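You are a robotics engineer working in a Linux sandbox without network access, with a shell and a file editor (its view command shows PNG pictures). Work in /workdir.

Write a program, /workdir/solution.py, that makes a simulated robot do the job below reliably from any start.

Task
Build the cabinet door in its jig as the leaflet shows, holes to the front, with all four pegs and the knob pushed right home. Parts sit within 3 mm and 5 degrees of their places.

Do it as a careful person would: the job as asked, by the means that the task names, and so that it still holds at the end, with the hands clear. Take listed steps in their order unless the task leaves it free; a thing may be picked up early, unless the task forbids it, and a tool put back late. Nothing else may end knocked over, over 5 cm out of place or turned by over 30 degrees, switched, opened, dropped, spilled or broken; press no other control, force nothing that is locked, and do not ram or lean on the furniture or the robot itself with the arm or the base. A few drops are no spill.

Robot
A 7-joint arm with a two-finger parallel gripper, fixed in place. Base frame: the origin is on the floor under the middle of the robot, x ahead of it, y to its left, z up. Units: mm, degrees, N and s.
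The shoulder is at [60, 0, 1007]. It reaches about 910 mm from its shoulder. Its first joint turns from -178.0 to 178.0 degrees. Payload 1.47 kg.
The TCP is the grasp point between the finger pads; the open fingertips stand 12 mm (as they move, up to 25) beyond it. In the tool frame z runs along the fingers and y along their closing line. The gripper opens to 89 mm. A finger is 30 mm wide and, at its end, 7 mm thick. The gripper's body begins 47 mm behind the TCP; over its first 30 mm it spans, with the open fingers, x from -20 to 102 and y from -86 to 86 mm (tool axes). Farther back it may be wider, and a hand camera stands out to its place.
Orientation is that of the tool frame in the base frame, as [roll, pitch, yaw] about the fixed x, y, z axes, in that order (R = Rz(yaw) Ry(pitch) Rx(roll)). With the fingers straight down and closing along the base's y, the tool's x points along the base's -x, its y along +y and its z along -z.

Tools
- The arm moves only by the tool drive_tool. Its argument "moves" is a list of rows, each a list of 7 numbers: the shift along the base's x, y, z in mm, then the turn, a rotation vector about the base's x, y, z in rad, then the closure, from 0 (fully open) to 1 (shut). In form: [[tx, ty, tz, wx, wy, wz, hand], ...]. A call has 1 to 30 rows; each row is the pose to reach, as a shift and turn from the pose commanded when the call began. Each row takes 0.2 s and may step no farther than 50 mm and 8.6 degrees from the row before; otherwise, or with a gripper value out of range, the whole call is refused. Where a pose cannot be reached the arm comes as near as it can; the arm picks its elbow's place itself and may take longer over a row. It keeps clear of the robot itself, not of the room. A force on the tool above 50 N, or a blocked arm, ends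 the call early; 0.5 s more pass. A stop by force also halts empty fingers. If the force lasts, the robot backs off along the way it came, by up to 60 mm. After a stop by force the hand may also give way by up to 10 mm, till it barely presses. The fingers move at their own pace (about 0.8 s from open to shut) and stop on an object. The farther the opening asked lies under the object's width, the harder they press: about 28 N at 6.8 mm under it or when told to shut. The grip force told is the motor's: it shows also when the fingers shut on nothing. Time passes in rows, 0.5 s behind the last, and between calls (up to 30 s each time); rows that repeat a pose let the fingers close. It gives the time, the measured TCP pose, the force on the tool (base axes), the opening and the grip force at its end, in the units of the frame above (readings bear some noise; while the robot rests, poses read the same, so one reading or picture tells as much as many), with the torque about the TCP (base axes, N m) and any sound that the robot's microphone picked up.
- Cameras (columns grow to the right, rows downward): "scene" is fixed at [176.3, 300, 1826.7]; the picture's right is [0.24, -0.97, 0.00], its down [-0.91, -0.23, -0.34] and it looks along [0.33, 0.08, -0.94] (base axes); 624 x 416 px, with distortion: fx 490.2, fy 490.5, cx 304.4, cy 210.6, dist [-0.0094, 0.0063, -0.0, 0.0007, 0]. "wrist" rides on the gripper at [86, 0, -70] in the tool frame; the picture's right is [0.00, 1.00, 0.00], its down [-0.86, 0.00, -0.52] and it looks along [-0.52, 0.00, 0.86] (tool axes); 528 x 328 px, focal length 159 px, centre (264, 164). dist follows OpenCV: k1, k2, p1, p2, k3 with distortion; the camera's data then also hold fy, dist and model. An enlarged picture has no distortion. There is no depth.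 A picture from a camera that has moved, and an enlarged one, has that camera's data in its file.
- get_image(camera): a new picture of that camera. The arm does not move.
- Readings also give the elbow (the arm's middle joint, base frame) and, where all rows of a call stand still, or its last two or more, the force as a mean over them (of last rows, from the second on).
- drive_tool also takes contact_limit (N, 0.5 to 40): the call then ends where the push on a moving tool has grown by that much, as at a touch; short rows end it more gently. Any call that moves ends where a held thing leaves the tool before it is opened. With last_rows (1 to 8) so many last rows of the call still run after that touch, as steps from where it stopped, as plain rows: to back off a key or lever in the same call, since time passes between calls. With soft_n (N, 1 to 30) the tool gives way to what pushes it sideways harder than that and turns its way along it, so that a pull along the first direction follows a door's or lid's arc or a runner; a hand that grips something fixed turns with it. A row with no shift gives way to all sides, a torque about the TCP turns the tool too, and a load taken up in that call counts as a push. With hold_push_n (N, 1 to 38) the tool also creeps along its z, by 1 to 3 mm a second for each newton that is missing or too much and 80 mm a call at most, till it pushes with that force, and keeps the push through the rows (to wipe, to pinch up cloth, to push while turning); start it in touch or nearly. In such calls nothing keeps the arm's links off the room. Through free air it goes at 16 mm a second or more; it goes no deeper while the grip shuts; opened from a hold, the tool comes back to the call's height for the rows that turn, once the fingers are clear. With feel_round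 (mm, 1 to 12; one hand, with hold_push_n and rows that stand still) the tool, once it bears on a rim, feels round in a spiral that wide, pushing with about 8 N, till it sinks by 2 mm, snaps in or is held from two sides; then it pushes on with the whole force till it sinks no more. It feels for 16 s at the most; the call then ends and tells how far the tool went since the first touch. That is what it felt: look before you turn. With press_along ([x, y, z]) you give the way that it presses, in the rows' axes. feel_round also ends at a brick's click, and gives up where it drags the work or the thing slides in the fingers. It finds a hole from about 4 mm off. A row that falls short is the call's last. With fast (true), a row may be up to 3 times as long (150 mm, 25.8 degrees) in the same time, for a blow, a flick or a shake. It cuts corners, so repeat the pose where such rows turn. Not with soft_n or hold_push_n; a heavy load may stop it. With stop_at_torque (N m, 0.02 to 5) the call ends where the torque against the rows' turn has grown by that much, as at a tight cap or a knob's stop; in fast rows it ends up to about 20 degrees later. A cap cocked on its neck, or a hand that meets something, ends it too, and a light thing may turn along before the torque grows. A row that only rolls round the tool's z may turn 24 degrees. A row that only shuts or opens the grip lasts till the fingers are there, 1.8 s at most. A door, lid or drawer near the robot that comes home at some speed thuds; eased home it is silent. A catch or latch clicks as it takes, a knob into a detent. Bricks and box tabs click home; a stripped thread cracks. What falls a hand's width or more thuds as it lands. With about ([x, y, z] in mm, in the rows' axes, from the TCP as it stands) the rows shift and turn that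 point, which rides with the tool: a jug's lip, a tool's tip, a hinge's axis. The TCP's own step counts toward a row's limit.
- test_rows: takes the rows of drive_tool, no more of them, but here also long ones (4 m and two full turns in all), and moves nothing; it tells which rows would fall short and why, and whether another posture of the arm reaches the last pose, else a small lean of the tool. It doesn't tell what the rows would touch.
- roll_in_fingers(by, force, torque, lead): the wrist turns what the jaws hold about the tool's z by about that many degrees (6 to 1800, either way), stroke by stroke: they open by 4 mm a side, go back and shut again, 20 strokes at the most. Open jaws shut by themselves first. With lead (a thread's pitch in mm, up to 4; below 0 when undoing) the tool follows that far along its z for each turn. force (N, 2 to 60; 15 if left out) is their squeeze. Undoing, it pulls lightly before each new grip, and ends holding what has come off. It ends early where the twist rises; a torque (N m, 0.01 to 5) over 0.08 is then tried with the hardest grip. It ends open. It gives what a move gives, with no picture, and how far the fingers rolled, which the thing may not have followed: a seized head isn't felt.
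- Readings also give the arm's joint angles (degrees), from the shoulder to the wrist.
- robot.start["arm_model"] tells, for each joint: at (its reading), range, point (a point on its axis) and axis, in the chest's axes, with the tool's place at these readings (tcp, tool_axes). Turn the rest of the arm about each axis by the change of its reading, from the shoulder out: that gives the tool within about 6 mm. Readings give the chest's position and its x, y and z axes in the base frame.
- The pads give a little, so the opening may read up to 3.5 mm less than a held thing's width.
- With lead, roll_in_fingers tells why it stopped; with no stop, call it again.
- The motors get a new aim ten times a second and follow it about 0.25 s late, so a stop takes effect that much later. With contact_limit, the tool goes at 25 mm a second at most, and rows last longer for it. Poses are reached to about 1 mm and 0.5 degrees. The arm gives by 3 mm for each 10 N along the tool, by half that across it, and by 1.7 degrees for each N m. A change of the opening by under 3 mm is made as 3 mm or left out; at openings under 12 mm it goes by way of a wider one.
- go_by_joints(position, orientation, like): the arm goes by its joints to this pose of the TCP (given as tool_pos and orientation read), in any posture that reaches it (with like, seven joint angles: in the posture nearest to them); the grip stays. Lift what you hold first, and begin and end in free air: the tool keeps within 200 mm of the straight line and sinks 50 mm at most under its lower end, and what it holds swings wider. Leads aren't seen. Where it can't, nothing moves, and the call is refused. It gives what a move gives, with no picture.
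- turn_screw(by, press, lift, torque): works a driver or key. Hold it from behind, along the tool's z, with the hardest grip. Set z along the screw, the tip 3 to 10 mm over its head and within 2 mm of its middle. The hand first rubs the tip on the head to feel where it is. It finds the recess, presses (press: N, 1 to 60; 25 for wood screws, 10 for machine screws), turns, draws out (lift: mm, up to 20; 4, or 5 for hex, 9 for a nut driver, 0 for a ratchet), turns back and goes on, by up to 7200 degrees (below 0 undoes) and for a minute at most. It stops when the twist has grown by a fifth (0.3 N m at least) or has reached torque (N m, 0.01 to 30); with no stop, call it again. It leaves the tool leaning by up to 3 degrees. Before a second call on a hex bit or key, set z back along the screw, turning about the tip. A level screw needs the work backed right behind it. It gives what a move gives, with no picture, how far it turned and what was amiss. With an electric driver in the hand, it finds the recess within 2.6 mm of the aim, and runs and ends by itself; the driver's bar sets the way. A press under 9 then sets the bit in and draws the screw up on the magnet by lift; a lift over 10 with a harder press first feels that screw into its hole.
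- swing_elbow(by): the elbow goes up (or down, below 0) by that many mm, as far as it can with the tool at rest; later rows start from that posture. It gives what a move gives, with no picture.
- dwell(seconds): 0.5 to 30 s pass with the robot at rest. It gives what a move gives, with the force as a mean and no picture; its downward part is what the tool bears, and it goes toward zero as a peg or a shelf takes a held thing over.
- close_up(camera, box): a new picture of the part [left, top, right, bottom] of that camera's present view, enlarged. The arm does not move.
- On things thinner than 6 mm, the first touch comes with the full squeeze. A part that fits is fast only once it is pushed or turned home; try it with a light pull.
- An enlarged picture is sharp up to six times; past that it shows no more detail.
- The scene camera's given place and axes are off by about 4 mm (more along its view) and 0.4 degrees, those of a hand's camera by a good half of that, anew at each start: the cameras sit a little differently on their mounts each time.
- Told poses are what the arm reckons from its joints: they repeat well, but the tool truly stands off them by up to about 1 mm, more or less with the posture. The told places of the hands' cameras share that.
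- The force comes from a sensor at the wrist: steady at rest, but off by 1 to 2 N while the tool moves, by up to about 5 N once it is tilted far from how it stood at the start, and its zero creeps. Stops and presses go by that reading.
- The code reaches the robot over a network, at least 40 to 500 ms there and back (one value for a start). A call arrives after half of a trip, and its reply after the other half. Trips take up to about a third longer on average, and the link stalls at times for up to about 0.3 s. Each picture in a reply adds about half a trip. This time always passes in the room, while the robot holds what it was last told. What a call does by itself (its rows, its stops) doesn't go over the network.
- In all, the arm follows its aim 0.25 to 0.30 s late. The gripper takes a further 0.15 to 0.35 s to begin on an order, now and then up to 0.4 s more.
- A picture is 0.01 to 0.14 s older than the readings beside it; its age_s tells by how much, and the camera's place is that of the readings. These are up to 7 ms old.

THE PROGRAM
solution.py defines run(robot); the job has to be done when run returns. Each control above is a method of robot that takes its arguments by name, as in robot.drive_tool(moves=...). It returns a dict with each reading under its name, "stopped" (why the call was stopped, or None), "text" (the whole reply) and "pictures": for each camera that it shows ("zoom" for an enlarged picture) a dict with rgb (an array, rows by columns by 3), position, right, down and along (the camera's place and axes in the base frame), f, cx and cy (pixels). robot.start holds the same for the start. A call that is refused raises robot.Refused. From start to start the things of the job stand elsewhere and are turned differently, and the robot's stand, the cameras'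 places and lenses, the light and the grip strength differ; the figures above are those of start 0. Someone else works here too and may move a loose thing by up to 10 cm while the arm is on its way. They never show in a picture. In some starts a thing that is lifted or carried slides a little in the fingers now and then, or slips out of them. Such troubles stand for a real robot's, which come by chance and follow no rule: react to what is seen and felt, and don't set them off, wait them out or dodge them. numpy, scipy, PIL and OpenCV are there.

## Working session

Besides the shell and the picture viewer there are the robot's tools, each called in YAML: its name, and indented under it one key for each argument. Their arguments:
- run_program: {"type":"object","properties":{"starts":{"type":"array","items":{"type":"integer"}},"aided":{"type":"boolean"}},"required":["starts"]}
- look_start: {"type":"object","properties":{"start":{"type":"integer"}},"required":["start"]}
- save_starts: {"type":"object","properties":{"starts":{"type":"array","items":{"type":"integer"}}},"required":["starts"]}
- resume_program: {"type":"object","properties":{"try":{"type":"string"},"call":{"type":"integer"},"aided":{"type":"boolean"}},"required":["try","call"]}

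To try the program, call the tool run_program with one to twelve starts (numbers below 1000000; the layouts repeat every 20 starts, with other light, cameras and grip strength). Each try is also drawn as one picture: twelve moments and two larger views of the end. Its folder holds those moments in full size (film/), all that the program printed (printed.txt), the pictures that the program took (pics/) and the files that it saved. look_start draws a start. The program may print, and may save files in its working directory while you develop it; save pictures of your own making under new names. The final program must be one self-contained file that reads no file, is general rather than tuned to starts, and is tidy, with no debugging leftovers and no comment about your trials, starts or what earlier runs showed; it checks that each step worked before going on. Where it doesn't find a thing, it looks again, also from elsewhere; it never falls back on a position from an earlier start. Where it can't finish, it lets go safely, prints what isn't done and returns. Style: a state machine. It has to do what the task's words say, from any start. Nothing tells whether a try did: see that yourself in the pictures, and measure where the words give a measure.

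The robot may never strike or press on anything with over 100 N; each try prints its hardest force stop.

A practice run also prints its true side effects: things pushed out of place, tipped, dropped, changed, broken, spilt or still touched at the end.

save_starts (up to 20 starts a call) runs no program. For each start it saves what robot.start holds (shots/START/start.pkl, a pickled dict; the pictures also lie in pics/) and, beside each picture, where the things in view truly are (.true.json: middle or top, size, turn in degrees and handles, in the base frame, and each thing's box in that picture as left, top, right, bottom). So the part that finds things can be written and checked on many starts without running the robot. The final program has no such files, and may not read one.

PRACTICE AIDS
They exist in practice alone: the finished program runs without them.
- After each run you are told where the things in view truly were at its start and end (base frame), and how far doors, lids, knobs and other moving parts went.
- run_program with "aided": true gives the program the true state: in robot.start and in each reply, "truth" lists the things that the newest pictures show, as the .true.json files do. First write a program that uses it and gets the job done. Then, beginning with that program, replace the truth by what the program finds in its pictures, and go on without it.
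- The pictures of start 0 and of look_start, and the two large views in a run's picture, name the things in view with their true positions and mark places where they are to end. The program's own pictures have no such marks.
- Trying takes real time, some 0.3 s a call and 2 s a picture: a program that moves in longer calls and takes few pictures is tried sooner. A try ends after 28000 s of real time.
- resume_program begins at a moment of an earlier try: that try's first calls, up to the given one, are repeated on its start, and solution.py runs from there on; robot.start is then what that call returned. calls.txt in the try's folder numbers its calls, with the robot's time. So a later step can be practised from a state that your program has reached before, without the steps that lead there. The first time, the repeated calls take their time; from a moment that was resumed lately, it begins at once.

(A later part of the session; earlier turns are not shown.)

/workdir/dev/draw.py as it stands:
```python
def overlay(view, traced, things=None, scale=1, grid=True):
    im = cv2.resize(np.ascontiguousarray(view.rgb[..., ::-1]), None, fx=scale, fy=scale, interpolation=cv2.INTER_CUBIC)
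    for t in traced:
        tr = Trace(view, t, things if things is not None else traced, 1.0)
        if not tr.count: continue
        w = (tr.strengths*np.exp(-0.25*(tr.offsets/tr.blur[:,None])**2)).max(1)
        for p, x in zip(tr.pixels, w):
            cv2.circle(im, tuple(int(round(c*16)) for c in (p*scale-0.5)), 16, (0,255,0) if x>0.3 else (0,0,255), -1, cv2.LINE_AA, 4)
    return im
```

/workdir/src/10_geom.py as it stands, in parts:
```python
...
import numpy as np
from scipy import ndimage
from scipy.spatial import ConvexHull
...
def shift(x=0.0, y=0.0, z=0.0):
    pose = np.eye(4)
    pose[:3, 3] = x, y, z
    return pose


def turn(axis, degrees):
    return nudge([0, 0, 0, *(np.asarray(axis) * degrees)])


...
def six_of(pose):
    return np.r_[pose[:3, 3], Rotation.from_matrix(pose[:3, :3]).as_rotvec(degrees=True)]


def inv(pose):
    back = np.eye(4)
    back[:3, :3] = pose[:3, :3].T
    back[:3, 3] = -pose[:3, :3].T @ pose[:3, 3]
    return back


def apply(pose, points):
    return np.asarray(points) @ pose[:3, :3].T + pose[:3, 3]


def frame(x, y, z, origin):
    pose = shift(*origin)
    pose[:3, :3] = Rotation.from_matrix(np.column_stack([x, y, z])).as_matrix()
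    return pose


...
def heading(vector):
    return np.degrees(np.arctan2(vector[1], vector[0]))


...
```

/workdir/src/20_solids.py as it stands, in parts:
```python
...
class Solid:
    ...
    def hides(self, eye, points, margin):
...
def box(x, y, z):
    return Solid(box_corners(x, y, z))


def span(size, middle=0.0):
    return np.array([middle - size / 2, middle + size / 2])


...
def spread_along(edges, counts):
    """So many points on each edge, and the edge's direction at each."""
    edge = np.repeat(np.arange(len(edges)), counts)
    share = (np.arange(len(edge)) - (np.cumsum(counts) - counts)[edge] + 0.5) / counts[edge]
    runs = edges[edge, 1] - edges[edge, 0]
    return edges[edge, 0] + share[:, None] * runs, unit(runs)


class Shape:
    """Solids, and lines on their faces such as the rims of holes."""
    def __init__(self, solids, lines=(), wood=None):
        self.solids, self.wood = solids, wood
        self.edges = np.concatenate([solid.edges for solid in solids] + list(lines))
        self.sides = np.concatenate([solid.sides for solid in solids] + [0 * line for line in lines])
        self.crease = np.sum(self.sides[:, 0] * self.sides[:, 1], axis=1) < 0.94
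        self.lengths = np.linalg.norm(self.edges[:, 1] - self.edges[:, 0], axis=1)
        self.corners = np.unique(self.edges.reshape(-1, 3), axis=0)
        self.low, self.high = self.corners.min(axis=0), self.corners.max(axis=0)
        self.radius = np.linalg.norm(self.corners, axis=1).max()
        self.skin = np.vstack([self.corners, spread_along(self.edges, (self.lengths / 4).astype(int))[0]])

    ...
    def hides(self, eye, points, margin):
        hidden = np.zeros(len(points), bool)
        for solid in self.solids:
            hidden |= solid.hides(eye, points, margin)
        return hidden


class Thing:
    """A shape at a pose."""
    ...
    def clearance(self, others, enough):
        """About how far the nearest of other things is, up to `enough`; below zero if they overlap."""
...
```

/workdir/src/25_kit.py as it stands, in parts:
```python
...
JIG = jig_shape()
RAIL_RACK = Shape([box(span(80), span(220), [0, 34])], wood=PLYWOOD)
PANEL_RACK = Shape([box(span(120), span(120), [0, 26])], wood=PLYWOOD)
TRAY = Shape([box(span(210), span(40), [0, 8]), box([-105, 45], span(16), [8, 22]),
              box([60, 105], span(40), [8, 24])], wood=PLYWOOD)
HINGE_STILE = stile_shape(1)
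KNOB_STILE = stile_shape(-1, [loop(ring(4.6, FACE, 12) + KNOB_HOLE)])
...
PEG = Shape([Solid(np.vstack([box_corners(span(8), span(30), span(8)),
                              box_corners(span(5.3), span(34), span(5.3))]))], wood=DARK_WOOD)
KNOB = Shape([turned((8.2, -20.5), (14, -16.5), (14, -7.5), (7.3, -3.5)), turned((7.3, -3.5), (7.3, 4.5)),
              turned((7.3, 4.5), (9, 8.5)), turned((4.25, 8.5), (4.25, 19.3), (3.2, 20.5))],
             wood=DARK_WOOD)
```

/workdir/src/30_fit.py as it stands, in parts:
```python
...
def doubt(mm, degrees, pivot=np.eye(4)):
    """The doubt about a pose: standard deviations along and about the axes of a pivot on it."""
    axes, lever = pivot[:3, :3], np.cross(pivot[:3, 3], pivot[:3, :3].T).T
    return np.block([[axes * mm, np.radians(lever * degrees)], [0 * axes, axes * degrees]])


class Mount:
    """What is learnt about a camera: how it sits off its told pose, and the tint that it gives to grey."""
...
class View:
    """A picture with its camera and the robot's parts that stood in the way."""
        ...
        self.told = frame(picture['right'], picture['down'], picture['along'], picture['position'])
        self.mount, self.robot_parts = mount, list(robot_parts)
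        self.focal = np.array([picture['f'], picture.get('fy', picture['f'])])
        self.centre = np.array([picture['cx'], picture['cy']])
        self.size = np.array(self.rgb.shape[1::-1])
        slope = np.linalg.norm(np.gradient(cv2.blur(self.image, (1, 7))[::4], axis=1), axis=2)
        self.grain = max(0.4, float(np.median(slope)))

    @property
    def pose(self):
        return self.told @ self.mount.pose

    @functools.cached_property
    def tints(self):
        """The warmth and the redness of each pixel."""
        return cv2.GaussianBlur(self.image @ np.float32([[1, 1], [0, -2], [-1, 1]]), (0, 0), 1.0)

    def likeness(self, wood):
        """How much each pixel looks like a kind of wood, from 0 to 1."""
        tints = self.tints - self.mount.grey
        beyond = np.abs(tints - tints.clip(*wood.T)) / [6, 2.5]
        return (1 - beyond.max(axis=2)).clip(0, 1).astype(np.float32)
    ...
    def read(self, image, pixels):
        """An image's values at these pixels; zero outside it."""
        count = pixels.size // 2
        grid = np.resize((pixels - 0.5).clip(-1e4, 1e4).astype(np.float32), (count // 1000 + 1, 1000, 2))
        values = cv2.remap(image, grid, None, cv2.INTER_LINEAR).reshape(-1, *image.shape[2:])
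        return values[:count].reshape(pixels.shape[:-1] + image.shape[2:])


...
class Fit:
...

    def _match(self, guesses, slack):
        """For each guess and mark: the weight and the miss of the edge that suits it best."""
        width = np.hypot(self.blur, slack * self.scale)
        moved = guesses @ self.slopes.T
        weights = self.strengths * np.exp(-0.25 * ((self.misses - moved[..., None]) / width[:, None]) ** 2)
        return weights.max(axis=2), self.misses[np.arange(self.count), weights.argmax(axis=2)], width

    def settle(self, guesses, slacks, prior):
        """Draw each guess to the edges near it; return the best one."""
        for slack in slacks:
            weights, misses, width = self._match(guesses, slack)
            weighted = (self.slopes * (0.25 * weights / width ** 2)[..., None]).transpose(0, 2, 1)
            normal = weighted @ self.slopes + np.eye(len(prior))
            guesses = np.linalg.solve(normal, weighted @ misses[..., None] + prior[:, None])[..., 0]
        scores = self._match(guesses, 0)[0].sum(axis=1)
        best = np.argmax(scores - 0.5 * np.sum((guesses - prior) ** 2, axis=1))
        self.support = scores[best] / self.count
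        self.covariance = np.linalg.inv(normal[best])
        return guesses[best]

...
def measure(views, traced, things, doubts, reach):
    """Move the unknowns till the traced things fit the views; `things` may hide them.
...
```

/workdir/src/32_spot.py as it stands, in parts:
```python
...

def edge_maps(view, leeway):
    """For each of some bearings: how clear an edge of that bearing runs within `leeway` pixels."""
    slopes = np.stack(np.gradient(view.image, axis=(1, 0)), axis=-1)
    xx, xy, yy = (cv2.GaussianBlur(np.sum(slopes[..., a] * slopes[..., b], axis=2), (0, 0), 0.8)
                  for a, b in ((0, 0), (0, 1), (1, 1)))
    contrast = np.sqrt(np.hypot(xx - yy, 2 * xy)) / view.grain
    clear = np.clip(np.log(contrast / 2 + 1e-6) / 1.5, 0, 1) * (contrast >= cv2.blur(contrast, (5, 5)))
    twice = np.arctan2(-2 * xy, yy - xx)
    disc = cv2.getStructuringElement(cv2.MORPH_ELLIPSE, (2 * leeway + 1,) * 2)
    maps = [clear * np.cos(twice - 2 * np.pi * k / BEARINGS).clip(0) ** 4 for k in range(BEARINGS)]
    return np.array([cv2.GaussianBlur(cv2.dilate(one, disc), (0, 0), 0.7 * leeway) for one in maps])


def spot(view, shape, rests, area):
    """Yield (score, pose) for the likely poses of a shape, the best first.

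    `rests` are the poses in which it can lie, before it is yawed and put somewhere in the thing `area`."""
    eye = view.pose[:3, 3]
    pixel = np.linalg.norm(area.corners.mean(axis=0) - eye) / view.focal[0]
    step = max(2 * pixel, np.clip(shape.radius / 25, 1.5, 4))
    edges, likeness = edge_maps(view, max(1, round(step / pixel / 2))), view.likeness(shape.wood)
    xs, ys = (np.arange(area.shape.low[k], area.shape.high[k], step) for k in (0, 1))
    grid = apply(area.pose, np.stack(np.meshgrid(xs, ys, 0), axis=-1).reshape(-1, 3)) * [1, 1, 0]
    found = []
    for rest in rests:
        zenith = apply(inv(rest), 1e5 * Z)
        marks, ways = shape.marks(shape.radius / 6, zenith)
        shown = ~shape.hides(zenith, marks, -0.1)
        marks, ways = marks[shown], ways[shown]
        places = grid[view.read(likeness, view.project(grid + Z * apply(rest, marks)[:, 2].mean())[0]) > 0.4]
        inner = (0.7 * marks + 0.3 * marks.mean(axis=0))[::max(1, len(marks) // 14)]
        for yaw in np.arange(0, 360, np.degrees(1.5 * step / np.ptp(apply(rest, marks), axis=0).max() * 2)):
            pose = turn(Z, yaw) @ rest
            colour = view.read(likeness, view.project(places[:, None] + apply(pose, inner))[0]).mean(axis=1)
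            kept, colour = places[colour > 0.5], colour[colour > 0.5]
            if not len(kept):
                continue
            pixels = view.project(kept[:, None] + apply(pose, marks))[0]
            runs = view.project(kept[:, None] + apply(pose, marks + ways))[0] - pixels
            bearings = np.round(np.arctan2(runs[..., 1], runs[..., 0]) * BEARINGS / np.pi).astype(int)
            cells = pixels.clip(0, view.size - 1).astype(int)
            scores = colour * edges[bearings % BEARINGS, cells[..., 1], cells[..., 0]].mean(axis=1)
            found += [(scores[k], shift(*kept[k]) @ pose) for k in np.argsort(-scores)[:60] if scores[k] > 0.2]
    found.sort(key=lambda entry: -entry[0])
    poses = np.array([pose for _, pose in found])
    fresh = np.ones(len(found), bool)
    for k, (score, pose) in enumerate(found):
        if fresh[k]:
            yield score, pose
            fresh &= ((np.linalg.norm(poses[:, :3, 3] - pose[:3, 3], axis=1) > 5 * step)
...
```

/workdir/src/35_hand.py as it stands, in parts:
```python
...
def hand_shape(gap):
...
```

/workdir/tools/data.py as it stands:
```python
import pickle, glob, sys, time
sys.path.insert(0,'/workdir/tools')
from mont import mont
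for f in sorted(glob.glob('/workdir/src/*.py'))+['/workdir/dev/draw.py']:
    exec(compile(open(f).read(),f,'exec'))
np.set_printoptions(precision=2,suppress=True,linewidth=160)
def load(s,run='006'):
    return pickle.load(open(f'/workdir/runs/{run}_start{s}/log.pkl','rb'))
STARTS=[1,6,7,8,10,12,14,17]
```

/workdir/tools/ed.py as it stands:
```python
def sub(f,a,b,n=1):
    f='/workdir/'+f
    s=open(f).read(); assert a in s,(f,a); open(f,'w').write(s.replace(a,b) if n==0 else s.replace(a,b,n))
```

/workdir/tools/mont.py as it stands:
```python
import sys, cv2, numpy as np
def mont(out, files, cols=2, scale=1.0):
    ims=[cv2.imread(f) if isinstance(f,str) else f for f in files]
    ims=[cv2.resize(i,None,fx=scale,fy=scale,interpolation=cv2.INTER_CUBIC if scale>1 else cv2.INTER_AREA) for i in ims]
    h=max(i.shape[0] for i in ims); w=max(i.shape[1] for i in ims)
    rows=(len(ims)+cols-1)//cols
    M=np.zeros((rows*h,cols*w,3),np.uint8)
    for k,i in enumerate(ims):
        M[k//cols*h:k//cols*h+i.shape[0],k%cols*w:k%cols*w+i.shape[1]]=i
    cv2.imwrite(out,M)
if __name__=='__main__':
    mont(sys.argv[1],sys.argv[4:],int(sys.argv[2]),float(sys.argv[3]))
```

```bash
cd /workdir && python3 - <<'EOF'
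exec(open('tools/ed.py').read())
sub('src/32_spot.py','''    `rests` are the poses in which it can lie, before it is yawed and put somewhere in the thing `area`."""''','''    `rests` are the ways in which it can be turned, but for its yaw, when it lies on the thing `area`."""''')
sub('src/32_spot.py','''.reshape(-1, 3)) * [1, 1, 0]''','''.reshape(-1, 3))''')
sub('src/32_spot.py','''        zenith = apply''','''        rest = resting(shape, rest)
        zenith = apply''')
sub('src/32_spot.py','''def edge_maps''','''def patch(pose, x, y):
    """A level area on which things may lie."""
    return Thing(Shape([box(x, y, [-1, 0])]), pose)


def resting(shape, pose):
    """The pose raised or lowered till the shape lies on the plane z = 0."""
    return shift(z=-apply(pose, shape.corners)[:, 2].min()) @ pose


def edge_maps''')
sub('src/30_fit.py','''    def _match(self''','''    @property
    def evidence(self):
        """Edges found count for a pose, and edges missing count against it."""
        return self.count * (self.support - 0.3)

    def _match(self''')
EOF
cat > /tmp/a.py <<'EOF'
exec(open('/workdir/tools/data.py').read())
I4=np.eye(4)
def find(views,spotviews,shape,rests,area,things,tries=4):
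    cands=[]
    for v in spotviews:
        g=((sc,p) for sc,p in itertools.islice(spot(v,shape,rests,area),60) if Thing(shape,p).clearance(things,1)>-3.5)
        cands+=list(itertools.islice(g,tries))
    out=[]
    for sc,p in sorted(cands,key=lambda e:-e[0])[:tries]:
        th=Thing(shape,p); f=measure(views,[th],things,{th:doubt([2.5,2.5,1],[.3,.3,200/shape.radius],frame(*p[:3,:3],[0,0,0]))},7)
        out.append((f.support,f.count,sc,th))
    return sorted(out,key=lambda e:-e[0])
def rep(name,r,J):
    print('  ',name,' | '.join('%.2f/%d (%.2f) %s'%(a,b,c,np.r_[apply(inv(J),t.place),heading((inv(J)@t.pose)[:3,0]),t.pose[2,2]].round().astype(int)) for a,b,c,t in r[:3]))
ims=[]
for s in map(int,sys.argv[1:]):
    d=load(s); m=Mount(); J=d['J']
    V=[View(e['pic'],m,[Thing(hand_shape(89),e['tool'])]) for e in d['log']]
    N=[e['name'] for e in d['log']]
    v=V[0]
    m.grey=np.array([np.percentile(v.tints[...,0],30),np.median(v.tints[...,1])])
    jig=Thing(JIG,J); t=time.time()
    over=V[1:4]
    f=measure([v for v,n in zip(V,N) if n in('jig','over')],[jig],[jig],{jig:doubt([2,2,1],[.1,.1,.5]),m:doubt([2,2,3],[.3,.3,.3])},8)
    print(s,'jig',f.support,six_of(inv(J)@jig.pose),six_of(m.pose),time.time()-t)
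    things=[jig]; bench=patch(jig.pose,[-400,650],[-220,200])
    for name,shape,rests in (('rrack',RAIL_RACK,[I4]),('prack',PANEL_RACK,[I4]),('tray',TRAY,[I4]),('hinge',HINGE_STILE,[I4]),('kstile',KNOB_STILE,[I4])):
        r=find(over,over,shape,rests,bench,things); rep(name,r,J); things.append(r[0][3])
    tray=things[3]
    for k in range(5):
        r=find(over,over,PEG,[I4],patch(tray.pose@shift(z=22),[-110,50],span(30)),things); rep('peg',r,J)
        if r: things.append(r[0][3])
    r=find(over,over,KNOB,[turn(X,-17.6),turn(X,90)],bench,things); rep('knob',r,J)
    if r: things.append(r[0][3])
    print(time.time()-t)
    ims+=[overlay(v,things) for v in over]
mont('/workdir/v/det.png',ims,3,1.0)
EOF
python3 /tmp/a.py 1 6 10 14
```

```text
1 jig 0.7232210785778217 [-0.3   0.2  -0.   -0.02 -0.04  0.15] [-1.71  3.02  1.92  0.17  0.01  0.11] 0.324718713760376
   rrack 0.82/78 (0.65) [-245  -60    0    0    1] | 0.82/78 (0.65) [-245  -60    0 -180    1] | 0.70/61 (0.52) [-246  -32    0 -180    1]
   prack 0.48/113 (0.51) [260 -21   0 180   1] | 0.48/113 (0.48) [260 -19   0   0   1] | 0.47/113 (0.51) [260 -21   0 -90   1]
   tray 0.62/234 (0.59) [ 290 -140    0    0    1] | 0.49/246 (0.57) [ 273 -140    0    0    1] | 0.44/242 (0.60) [ 300 -140    0  180    1]
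   hinge 0.63/270 (0.85) [ -20 -102   23   -1    1] | 0.62/302 (0.91) [ -20 -102   23  179    1] | 0.59/275 (0.82) [  -3 -102   23   -1    1]
   kstile 0.72/227 (0.71) [  11 -170   23  180    1] | 0.60/76 (0.77) [   8 -103   23   -1    1] | 0.40/199 (0.75) [  21 -103   23  178    1]
   peg 0.72/56 (0.72) [ 241 -139   26 -179    1] | 0.71/28 (0.69) [ 320 -139   26    1    1] | 0.71/56 (0.68) [ 281 -139   26    1    1]
   peg 0.71/28 (0.69) [ 320 -139   26    1    1] | 0.71/56 (0.68) [ 281 -139   26    1    1] | 0.71/56 (0.72) [ 241 -139   26 -179    1]
   peg 0.76/27 (0.69) [ 320 -139   26    1    1] | 0.71/56 (0.68) [ 281 -139   26    1    1] | 0.71/56 (0.72) [ 241 -139   26 -179    1]
   peg 0.79/23 (0.69) [ 320 -140   27    0    1] | 0.71/56 (0.68) [ 281 -139   26    1    1] | 0.71/56 (0.72) [ 241 -139   26 -179    1]
   peg 0.74/23 (0.69) [ 320 -139   26    0    1] | 0.71/56 (0.68) [ 281 -139   26    1    1] | 0.71/56 (0.72) [ 241 -139   26 -179    1]
   knob 0.63/159 (0.61) [ 432 -120   20  -40    0] | 0.63/159 (0.61) [ 432 -120   20 -115    0] | 0.63/159 (0.60) [ 432 -120   20  170    0]
12.045207977294922
6 jig 0.7284752127619533 [ 0.1  -0.34 -0.67 -0.11 -0.1  -0.05] [-0.7  -1.08  4.37 -0.04 -0.22 -0.08] 0.2560734748840332
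   rrack 0.64/78 (0.53) [-246 -101   -1  180    1] | 0.64/78 (0.54) [-246 -101   -1    0    1] | 0.36/83 (0.55) [-224  -60   -1  180    1]
   prack 0.52/113 (0.47) [260 -28   0 180   1] | 0.52/113 (0.46) [260 -28   0   0   1] | 0.51/113 (0.47) [260 -28   0 -90   1]
   tray 0.61/234 (0.63) [ 290 -141    0    0    1] | 0.40/217 (0.46) [ 310 -141    0    0    1] | 0.38/238 (0.53) [ 305 -141    0  180    1]
   hinge 0.90/202 (0.96) [  4 -76  22   2   1] | 0.90/202 (0.93) [   4  -76   22 -178    1] | 0.81/202 (0.83) [-12 -76  23   2   1]
   kstile 0.93/108 (0.96) [  4 -76  22   2   1] | 0.93/108 (0.89) [   4  -76   22 -178    1] | 0.80/100 (0.77) [-34 -77  23   2   1]
   peg 0.76/27 (0.73) [ 320 -140   26    0    1] | 0.74/47 (0.73) [ 292 -138   26    1    1] | 0.62/50 (0.76) [ 206 -137   25   -8    1]
   peg 0.76/27 (0.73) [ 320 -140   26    0    1] | 0.74/47 (0.73) [ 292 -138   26    1    1] | 0.62/50 (0.76) [ 206 -137   25   -8    1]
   peg 0.76/27 (0.73) [ 320 -140   26    0    1] | 0.74/47 (0.73) [ 292 -138   26    1    1] | 0.62/50 (0.76) [ 206 -137   25   -8    1]
   peg 0.76/27 (0.73) [ 320 -140   26    0    1] | 0.74/47 (0.73) [ 292 -138   26    1    1] | 0.62/50 (0.76) [ 206 -137   25   -8    1]
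   peg 0.76/27 (0.73) [ 320 -140   26    0    1] | 0.74/47 (0.73) [ 292 -138   26    1    1] | 0.62/50 (0.76) [ 206 -137   25   -8    1]
   knob 0.56/152 (0.33) [ 396 -171   11  108    1] | 0.43/63 (0.23) [ 410 -171   11 -118    1]
11.488881349563599
10 jig 0.6357299895803276 [ 0.55  0.05  0.09 -0.09 -0.02 -0.25] [-1.45 -0.3  -0.15 -0.18  0.13  0.01] 0.2548813819885254
   rrack 0.80/78 (0.53) [-245  -59    0    0    1] | 0.60/78 (0.51) [-246 -100    0    0    1] | 0.60/78 (0.53) [-246 -100    0  180    1]
   prack 0.78/139 (0.44) [260 -11   1 180   1] | 0.55/142 (0.45) [250 -11   1   0   1] | 0.55/142 (0.45) [250 -11   1  90   1]
   tray 0.49/222 (0.56) [ 302 -141    1    0    1] | 0.47/253 (0.65) [ 290 -141    1  179    1] | 0.46/245 (0.56) [ 278 -141    0    0    1]
   hinge 0.64/203 (0.89) [  7 -66  23   0   1] | 0.64/203 (0.86) [   7  -66   23 -180    1] | 0.56/204 (0.80) [  32  -66   24 -180    1]
   kstile 0.96/53 (0.88) [   8  -65   23 -180    1] | 0.81/56 (0.76) [-32 -67  23   0   1] | 0.69/229 (0.77) [ -16 -163   23  177    1]
   peg 0.73/28 (0.71) [ 330 -145   27   -1    1] | 0.72/54 (0.66) [ 261 -142   27  -10    1] | 0.71/54 (0.63) [ 261 -142   27  170    1]
   peg 0.75/24 (0.72) [ 330 -145   27  179    1] | 0.73/28 (0.71) [ 330 -145   27   -1    1] | 0.72/54 (0.66) [ 261 -142   27  -10    1]
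   peg 0.75/20 (0.71) [ 330 -145   27   -1    1] | 0.72/21 (0.72) [ 330 -145   27  179    1] | 0.72/54 (0.66) [ 261 -142   27  -10    1]
   peg 0.75/20 (0.71) [ 330 -145   27   -1    1] | 0.72/21 (0.72) [ 330 -145   27  179    1] | 0.72/54 (0.66) [ 261 -142   27  -10    1]
   peg 0.75/20 (0.71) [ 330 -145   27   -1    1] | 0.72/21 (0.72) [ 330 -145   27  179    1] | 0.72/54 (0.66) [ 261 -142   27  -10    1]
   knob 0.51/166 (0.44) [ 443 -147   12   31    1] | 0.37/143 (0.32) [ 435 -149   11    2    1] | 0.36/122 (0.30) [ 443 -151   12 -154    1]
11.006031036376953
14 jig 0.7257628640989396 [ 0.42  0.5   0.76  0.1   0.03 -0.13] [-0.53  2.42  0.22  0.2  -0.16  0.26] 0.25307345390319824
   rrack 0.85/78 (0.64) [-245  -59    1  180    1] | 0.84/78 (0.65) [-245  -59    1    0    1] | 0.63/78 (0.53) [-245 -101    0    0    1]
   prack 0.54/113 (0.46) [261 -18   1   0   1] | 0.54/113 (0.44) [261 -18   1  90   1] | 0.48/113 (0.48) [261 -28   0 -90   1]
   tray 0.51/245 (0.59) [ 278 -140    1    0    1] | 0.50/221 (0.56) [ 303 -140    0    0    1] | 0.41/240 (0.58) [ 304 -141    0  180    1]
   hinge 0.84/201 (0.92) [ -16  -81   24 -175    1] | 0.84/201 (0.89) [-16 -81  24   5   1] | 0.75/204 (0.83) [   2  -79   24 -175    1]
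   kstile 0.98/54 (0.92) [ -16  -80   23 -175    1] | 0.91/52 (0.85) [ -33  -82   23 -175    1] | 0.75/58 (0.82) [   5  -79   23 -175    1]
   peg 0.76/56 (0.71) [ 227 -144   26    0    1] | 0.74/56 (0.70) [ 280 -140   27    0    1] | 0.74/56 (0.81) [ 201 -140   26    0    1]
   peg 0.74/56 (0.70) [ 280 -140   27    0    1] | 0.74/54 (0.71) [ 227 -144   26    0    1] | 0.74/56 (0.81) [ 201 -140   26    0    1]
   peg 0.74/48 (0.70) [ 280 -140   27    0    1] | 0.74/54 (0.71) [ 227 -144   26    0    1] | 0.74/56 (0.81) [ 201 -140   26    0    1]
   peg 0.74/54 (0.71) [ 227 -144   26    0    1] | 0.74/56 (0.81) [ 201 -140   26    0    1] | 0.74/56 (0.70) [ 201 -140   26    0    1]
   peg 0.74/54 (0.71) [ 227 -144   26    0    1] | 0.74/56 (0.81) [ 201 -140   26    0    1] | 0.74/56 (0.70) [ 201 -140   26    0    1]
   knob 0.39/77 (0.33) [ 424 -125   11 -104    1] | 0.30/154 (0.29) [ 407 -124   21   95    0] | 0.27/148 (0.31) [ 403 -127   21   34    0]
11.355380296707153
```

View /workdir/v/det.png

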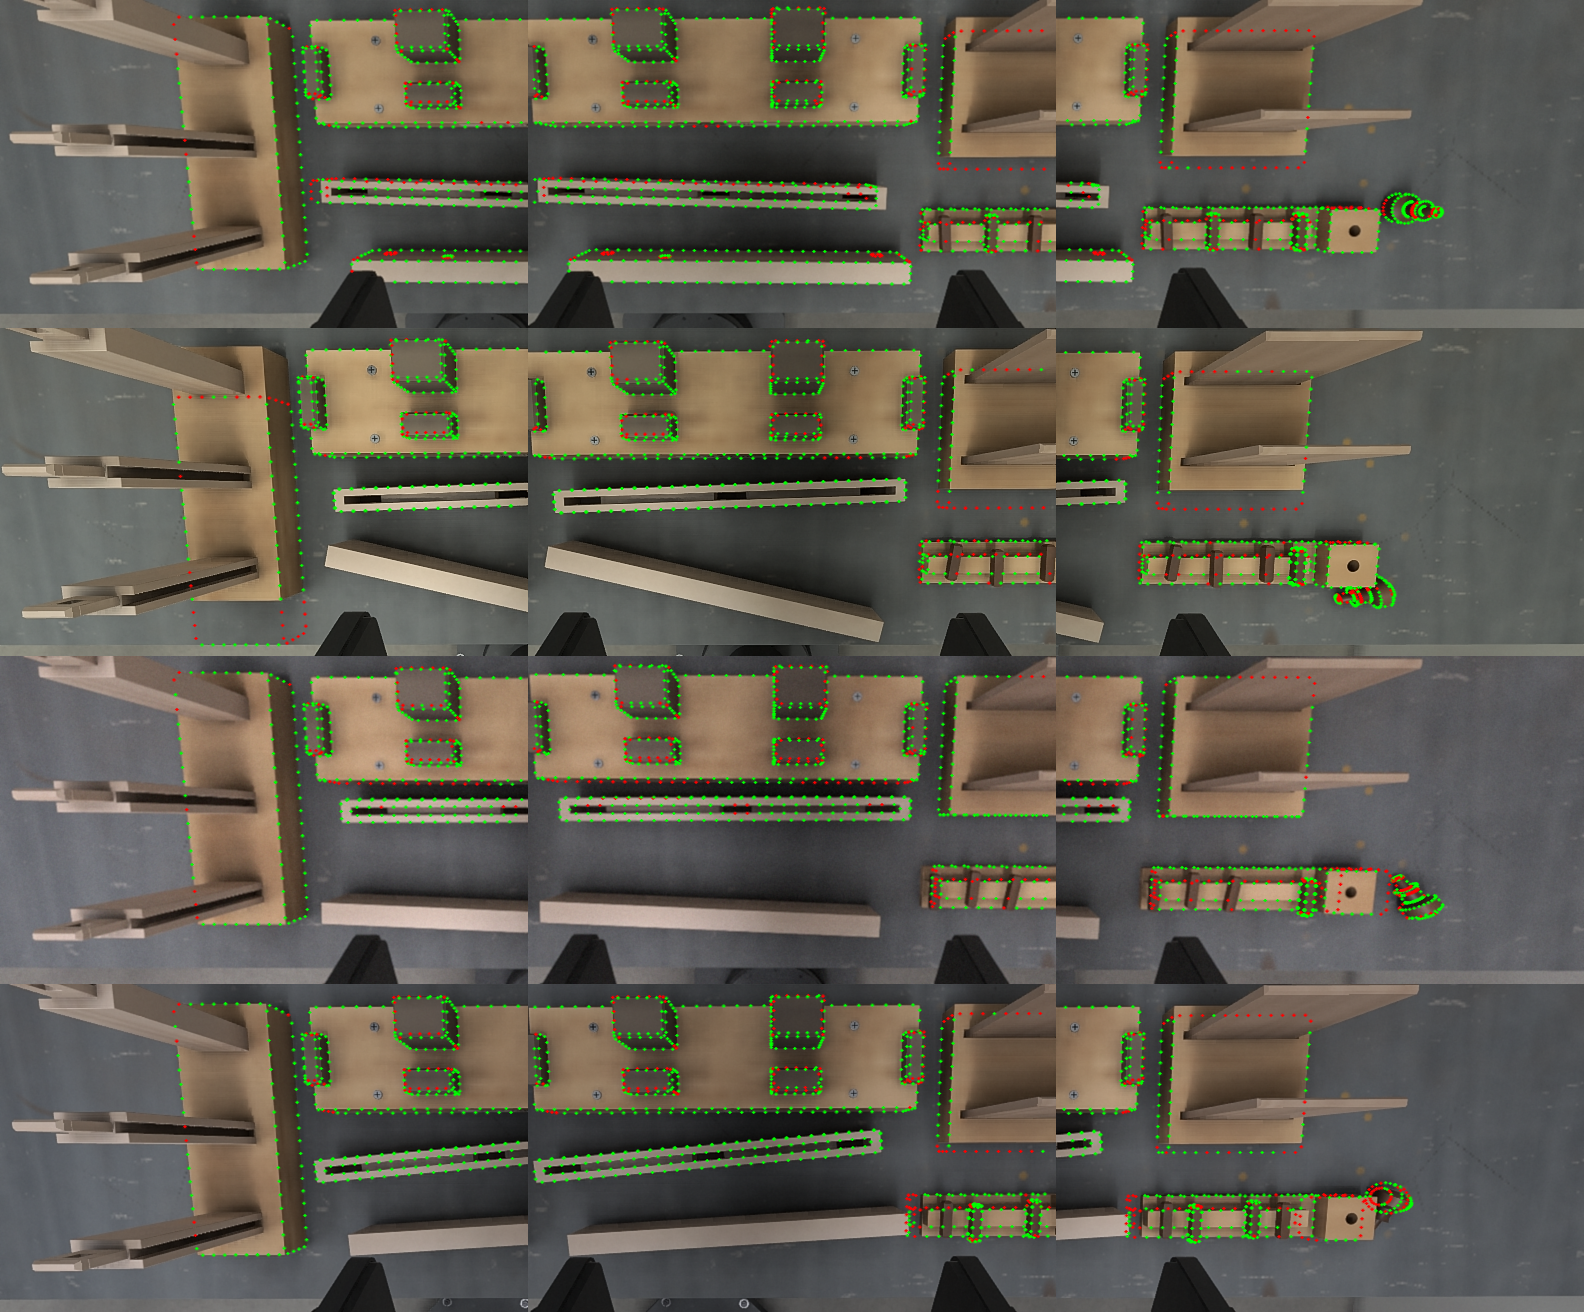

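```bash
cd /workdir && python3 - <<'EOF'
exec(open('tools/ed.py').read())
sub('src/32_spot.py','''        marks, ways = shape.marks(shape.radius / 6, zenith)
        shown = ~shape.hides(zenith, marks, -0.1)
        marks, ways = marks[shown], ways[shown]
''','''        marks, ways = shape.marks(shape.radius / 12, zenith)
        shown = ~shape.hides(zenith, marks, -0.1)
        marks, ways = marks[shown], ways[shown]
        weights = 1 / np.sum((ways @ ways.T) ** 4, axis=1)      # each direction counts alike
        chosen = np.unique(np.searchsorted(np.cumsum(weights), np.linspace(0.005, 0.995, 70) * weights.sum()))
        marks, ways = marks[chosen], ways[chosen]
        weights = 1 / np.sum((ways @ ways.T) ** 4, axis=1)
''')
sub('src/32_spot.py','''cells[..., 0]].mean(axis=1)''','''cells[..., 0]] @ weights) / weights.sum()''')
sub('src/32_spot.py','''colour * edges''','''colour * (edges''')
sub('src/20_solids.py','''        self.skin = np.vstack([self.corners, spread_along(self.edges, (self.lengths / 4).astype(int))[0]])''',
'''        self.skin = np.vstack([self.corners, spread_along(self.edges, (self.lengths / 4).astype(int))[0],
                               [solid.edges.mean(axis=(0, 1)) for solid in solids]])''')
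sub('src/30_fit.py','''        scores = self._match(guesses, 0)[0].sum(axis=1)
        best = np.argmax(scores - 0.5 * np.sum((guesses - prior) ** 2, axis=1))
        self.support = scores[best] / self.count
''','''        weights = self._match(guesses, 0)[0]
        best = np.argmax(weights.sum(axis=1) - 0.5 * np.sum((guesses - prior) ** 2, axis=1))
        told = self.slopes / self.blur[:, None]
        least = linalg.eigvalsh(told.T * weights[best] @ told + 0.5 * np.eye(len(prior)),
                                told.T @ told + np.eye(len(prior)))[0]
        self.support = (2 * weights[best].mean() + least) / 3
''')
sub('src/10_geom.py','import ndimage','import linalg, ndimage')
EOF
python3 /tmp/a.py 1 6 10 14
```

```text
1 jig 0.6774569968962969 [-0.3   0.2  -0.   -0.02 -0.04  0.15] [-1.71  3.02  1.92  0.17  0.01  0.11] 0.2997586727142334
   rrack 0.71/78 (0.68) [-245  -60    0    0    1] | 0.71/78 (0.67) [-245  -60    0 -180    1] | 0.27/83 (0.59) [-225  -60    0 -180    1]
   prack 0.67/139 (0.51) [260 -10   1  90   1] | 0.67/139 (0.50) [260 -10   1   0   1] | 0.34/113 (0.49) [260 -21   0 -90   1]
   tray 0.58/234 (0.64) [ 290 -140    0    0    1] | 0.38/238 (0.53) [ 308 -140   -1  180    1] | 0.34/246 (0.45) [ 273 -140    0    0    1]
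   hinge 0.60/275 (0.74) [ -12 -102   23   -1    1] | 0.60/307 (0.85) [ -12 -102   23  179    1] | 0.50/294 (0.62) [ -27 -102   23  179    1]
   kstile 0.79/171 (0.44) [  11 -170   23    0    1] | 0.59/227 (0.67) [  11 -170   23  180    1] | 0.20/164 (0.43) [  37 -162   23    4    1]
   peg 0.65/54 (0.57) [ 241 -139   26    1    1] | 0.64/56 (0.63) [ 241 -139   26 -179    1] | 0.60/52 (0.56) [ 198 -139   26    4    1]
   peg 0.65/56 (0.63) [ 241 -139   26 -179    1] | 0.60/54 (0.56) [ 198 -139   26    4    1] | 0.60/52 (0.56) [ 198 -139   26    4    1]
   peg 0.64/56 (0.63) [ 241 -139   26 -179    1] | 0.60/54 (0.56) [ 198 -139   26    4    1] | 0.60/52 (0.56) [ 198 -139   26    4    1]
   peg 0.64/52 (0.63) [ 241 -139   26 -179    1] | 0.60/54 (0.56) [ 198 -139   26    4    1] | 0.60/52 (0.56) [ 198 -139   26    4    1]
   peg 0.60/54 (0.56) [ 198 -139   26    4    1] | 0.60/52 (0.56) [ 198 -139   26    4    1] | 0.60/52 (0.59) [ 198 -139   26 -176    1]
   knob 0.58/158 (0.62) [ 432 -120   20  120    0] | 0.58/159 (0.65) [ 432 -120   20  -17    0] | 0.57/159 (0.65) [ 432 -120   20  -92    0]
10.24717926979065
6 jig 0.6685826643037326 [ 0.1  -0.34 -0.67 -0.11 -0.1  -0.05] [-0.7  -1.08  4.37 -0.04 -0.22 -0.08] 0.2533996105194092
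   rrack 0.73/78 (0.60) [-245  -60   -1    0    1] | 0.47/78 (0.54) [-246 -101   -1  180    1] | 0.27/83 (0.57) [-224  -60   -1  180    1]
   prack 0.75/139 (0.52) [260 -11   0   0   1] | 0.75/139 (0.53) [260 -11   0  90   1] | 0.75/139 (0.47) [260 -11   0 180   1]
   tray 0.57/234 (0.78) [ 290 -141    0    0    1] | 0.30/238 (0.47) [ 305 -141    0  180    1] | 0.30/256 (0.46) [ 283 -140    0  180    1]
   hinge 0.77/202 (0.96) [  4 -76  22   2   1] | 0.77/202 (0.92) [   4  -76   22 -178    1] | 0.52/208 (0.63) [  42  -75   22 -178    1]
   kstile 0.84/178 (0.47) [  -9 -162   22  -13    1] | 0.62/234 (0.64) [  -9 -162   22  167    1] | 0.48/216 (0.43) [ -35 -156   22  167    1]
   peg 0.66/47 (0.66) [ 292 -138   26    1    1] | 0.64/43 (0.66) [ 292 -138   26    1    1] | 0.54/50 (0.69) [ 206 -137   25   -8    1]
   peg 0.69/56 (0.61) [ 246 -142   26    2    1] | 0.68/40 (0.66) [ 292 -137   26    1    1] | 0.54/50 (0.69) [ 206 -137   25   -8    1]
   peg 0.69/56 (0.61) [ 246 -142   26    2    1] | 0.68/40 (0.66) [ 292 -137   26    1    1] | 0.54/50 (0.69) [ 206 -137   25   -8    1]
   peg 0.69/56 (0.61) [ 246 -142   26    2    1] | 0.68/40 (0.66) [ 292 -137   26    1    1] | 0.54/50 (0.69) [ 206 -137   25   -8    1]
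   peg 0.69/56 (0.61) [ 246 -142   26    2    1] | 0.68/40 (0.66) [ 292 -137   26    1    1] | 0.54/50 (0.69) [ 206 -137   25   -8    1]
   knob 0.49/152 (0.39) [ 396 -171   11  108    1] | 0.38/65 (0.29) [ 410 -171   11 -118    1] | 0.36/75 (0.22) [ 408 -175   11  -91    1]
11.150145292282104
10 jig 0.5989255744934112 [ 0.55  0.05  0.09 -0.09 -0.02 -0.25] [-1.45 -0.3  -0.15 -0.18  0.13  0.01] 0.2516460418701172
   rrack 0.70/78 (0.52) [-245  -59    0  180    1] | 0.70/78 (0.55) [-245  -59    0    0    1] | 0.26/84 (0.53) [-224  -59    1    0    1]
   prack 0.68/139 (0.46) [260 -11   1 -90   1] | 0.68/139 (0.52) [260 -11   1   0   1] | 0.68/139 (0.56) [260 -11   1  90   1]
   tray 0.40/222 (0.61) [ 302 -141    1    0    1] | 0.33/253 (0.53) [ 290 -141    0  179    1] | 0.31/213 (0.53) [ 336 -142    1  179    1]
   hinge 0.59/203 (0.83) [   7  -66   23 -180    1] | 0.59/203 (0.88) [  7 -66  23   0   1] | 0.40/204 (0.62) [ 41 -66  23   0   1]
   kstile 0.78/173 (0.49) [ -16 -163   23   -3    1] | 0.60/229 (0.73) [ -16 -163   23  177    1] | 0.60/229 (0.41) [ -16 -163   23  177    1]
   peg 0.66/28 (0.62) [ 330 -145   27   -1    1] | 0.64/54 (0.56) [ 261 -142   27  -10    1] | 0.64/54 (0.55) [ 261 -142   27  170    1]
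   peg 0.67/24 (0.64) [ 330 -145   27  179    1] | 0.66/28 (0.62) [ 330 -145   27   -1    1] | 0.64/54 (0.56) [ 261 -142   27  -10    1]
   peg 0.67/20 (0.62) [ 330 -145   27   -1    1] | 0.64/54 (0.56) [ 261 -142   27  -10    1] | 0.64/54 (0.55) [ 261 -142   27  170    1]
   peg 0.67/20 (0.62) [ 330 -145   27   -1    1] | 0.64/54 (0.56) [ 261 -142   27  -10    1] | 0.64/54 (0.55) [ 261 -142   27  170    1]
   peg 0.67/20 (0.62) [ 330 -145   27   -1    1] | 0.64/54 (0.56) [ 261 -142   27  -10    1] | 0.64/54 (0.55) [ 261 -142   27  170    1]
   knob 0.48/166 (0.49) [ 443 -147   12   31    1] | 0.25/160 (0.31) [ 443 -152   21 -172    0] | 0.25/159 (0.33) [ 443 -152   21   38    0]
11.265002965927124
14 jig 0.6867173090936229 [ 0.42  0.5   0.76  0.1   0.03 -0.13] [-0.53  2.42  0.22  0.2  -0.16  0.26] 0.2515857219696045
   rrack 0.74/78 (0.67) [-245  -59    1  180    1] | 0.74/78 (0.66) [-245  -59    1    0    1] | 0.27/84 (0.59) [-224  -59    1    0    1]
   prack 0.71/139 (0.52) [261 -10   1  90   1] | 0.71/139 (0.49) [261 -10   1   0   1] | 0.34/113 (0.47) [261 -28   0 -90   1]
   tray 0.44/221 (0.51) [ 303 -140    0    0    1] | 0.42/245 (0.54) [ 278 -140    1    0    1] | 0.34/262 (0.50) [ 278 -140    1  180    1]
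   hinge 0.73/201 (0.91) [ -16  -81   24 -175    1] | 0.73/201 (0.86) [-16 -81  24   5   1] | 0.53/191 (0.62) [ -42  -83   24 -175    1]
   kstile 0.82/172 (0.50) [  10 -149   23    3    1] | 0.58/228 (0.40) [  10 -149   23 -177    1] | 0.58/228 (0.67) [  10 -149   23 -177    1]
   peg 0.67/28 (0.68) [ 309 -141   26 -180    1] | 0.67/56 (0.65) [ 227 -144   26  180    1] | 0.67/56 (0.65) [ 227 -144   26    0    1]
   peg 0.67/24 (0.68) [ 309 -141   26 -180    1] | 0.67/56 (0.65) [ 227 -144   26  180    1] | 0.67/56 (0.65) [ 227 -144   26    0    1]
   peg 0.67/56 (0.65) [ 227 -144   26  180    1] | 0.67/56 (0.65) [ 227 -144   26    0    1] | 0.65/56 (0.65) [ 201 -140   26  180    1]
   peg 0.67/56 (0.65) [ 227 -144   26  180    1] | 0.66/56 (0.65) [ 227 -144   26    0    1] | 0.65/56 (0.65) [ 201 -140   26  180    1]
   peg 0.67/56 (0.65) [ 227 -144   26    0    1] | 0.67/56 (0.65) [ 227 -144   26  180    1] | 0.65/56 (0.65) [ 201 -140   26  180    1]
   knob 0.60/55 (0.29) [ 415 -135   11  160    1] | 0.30/89 (0.25) [ 423 -132   11 -174    1]
11.033258199691772
```

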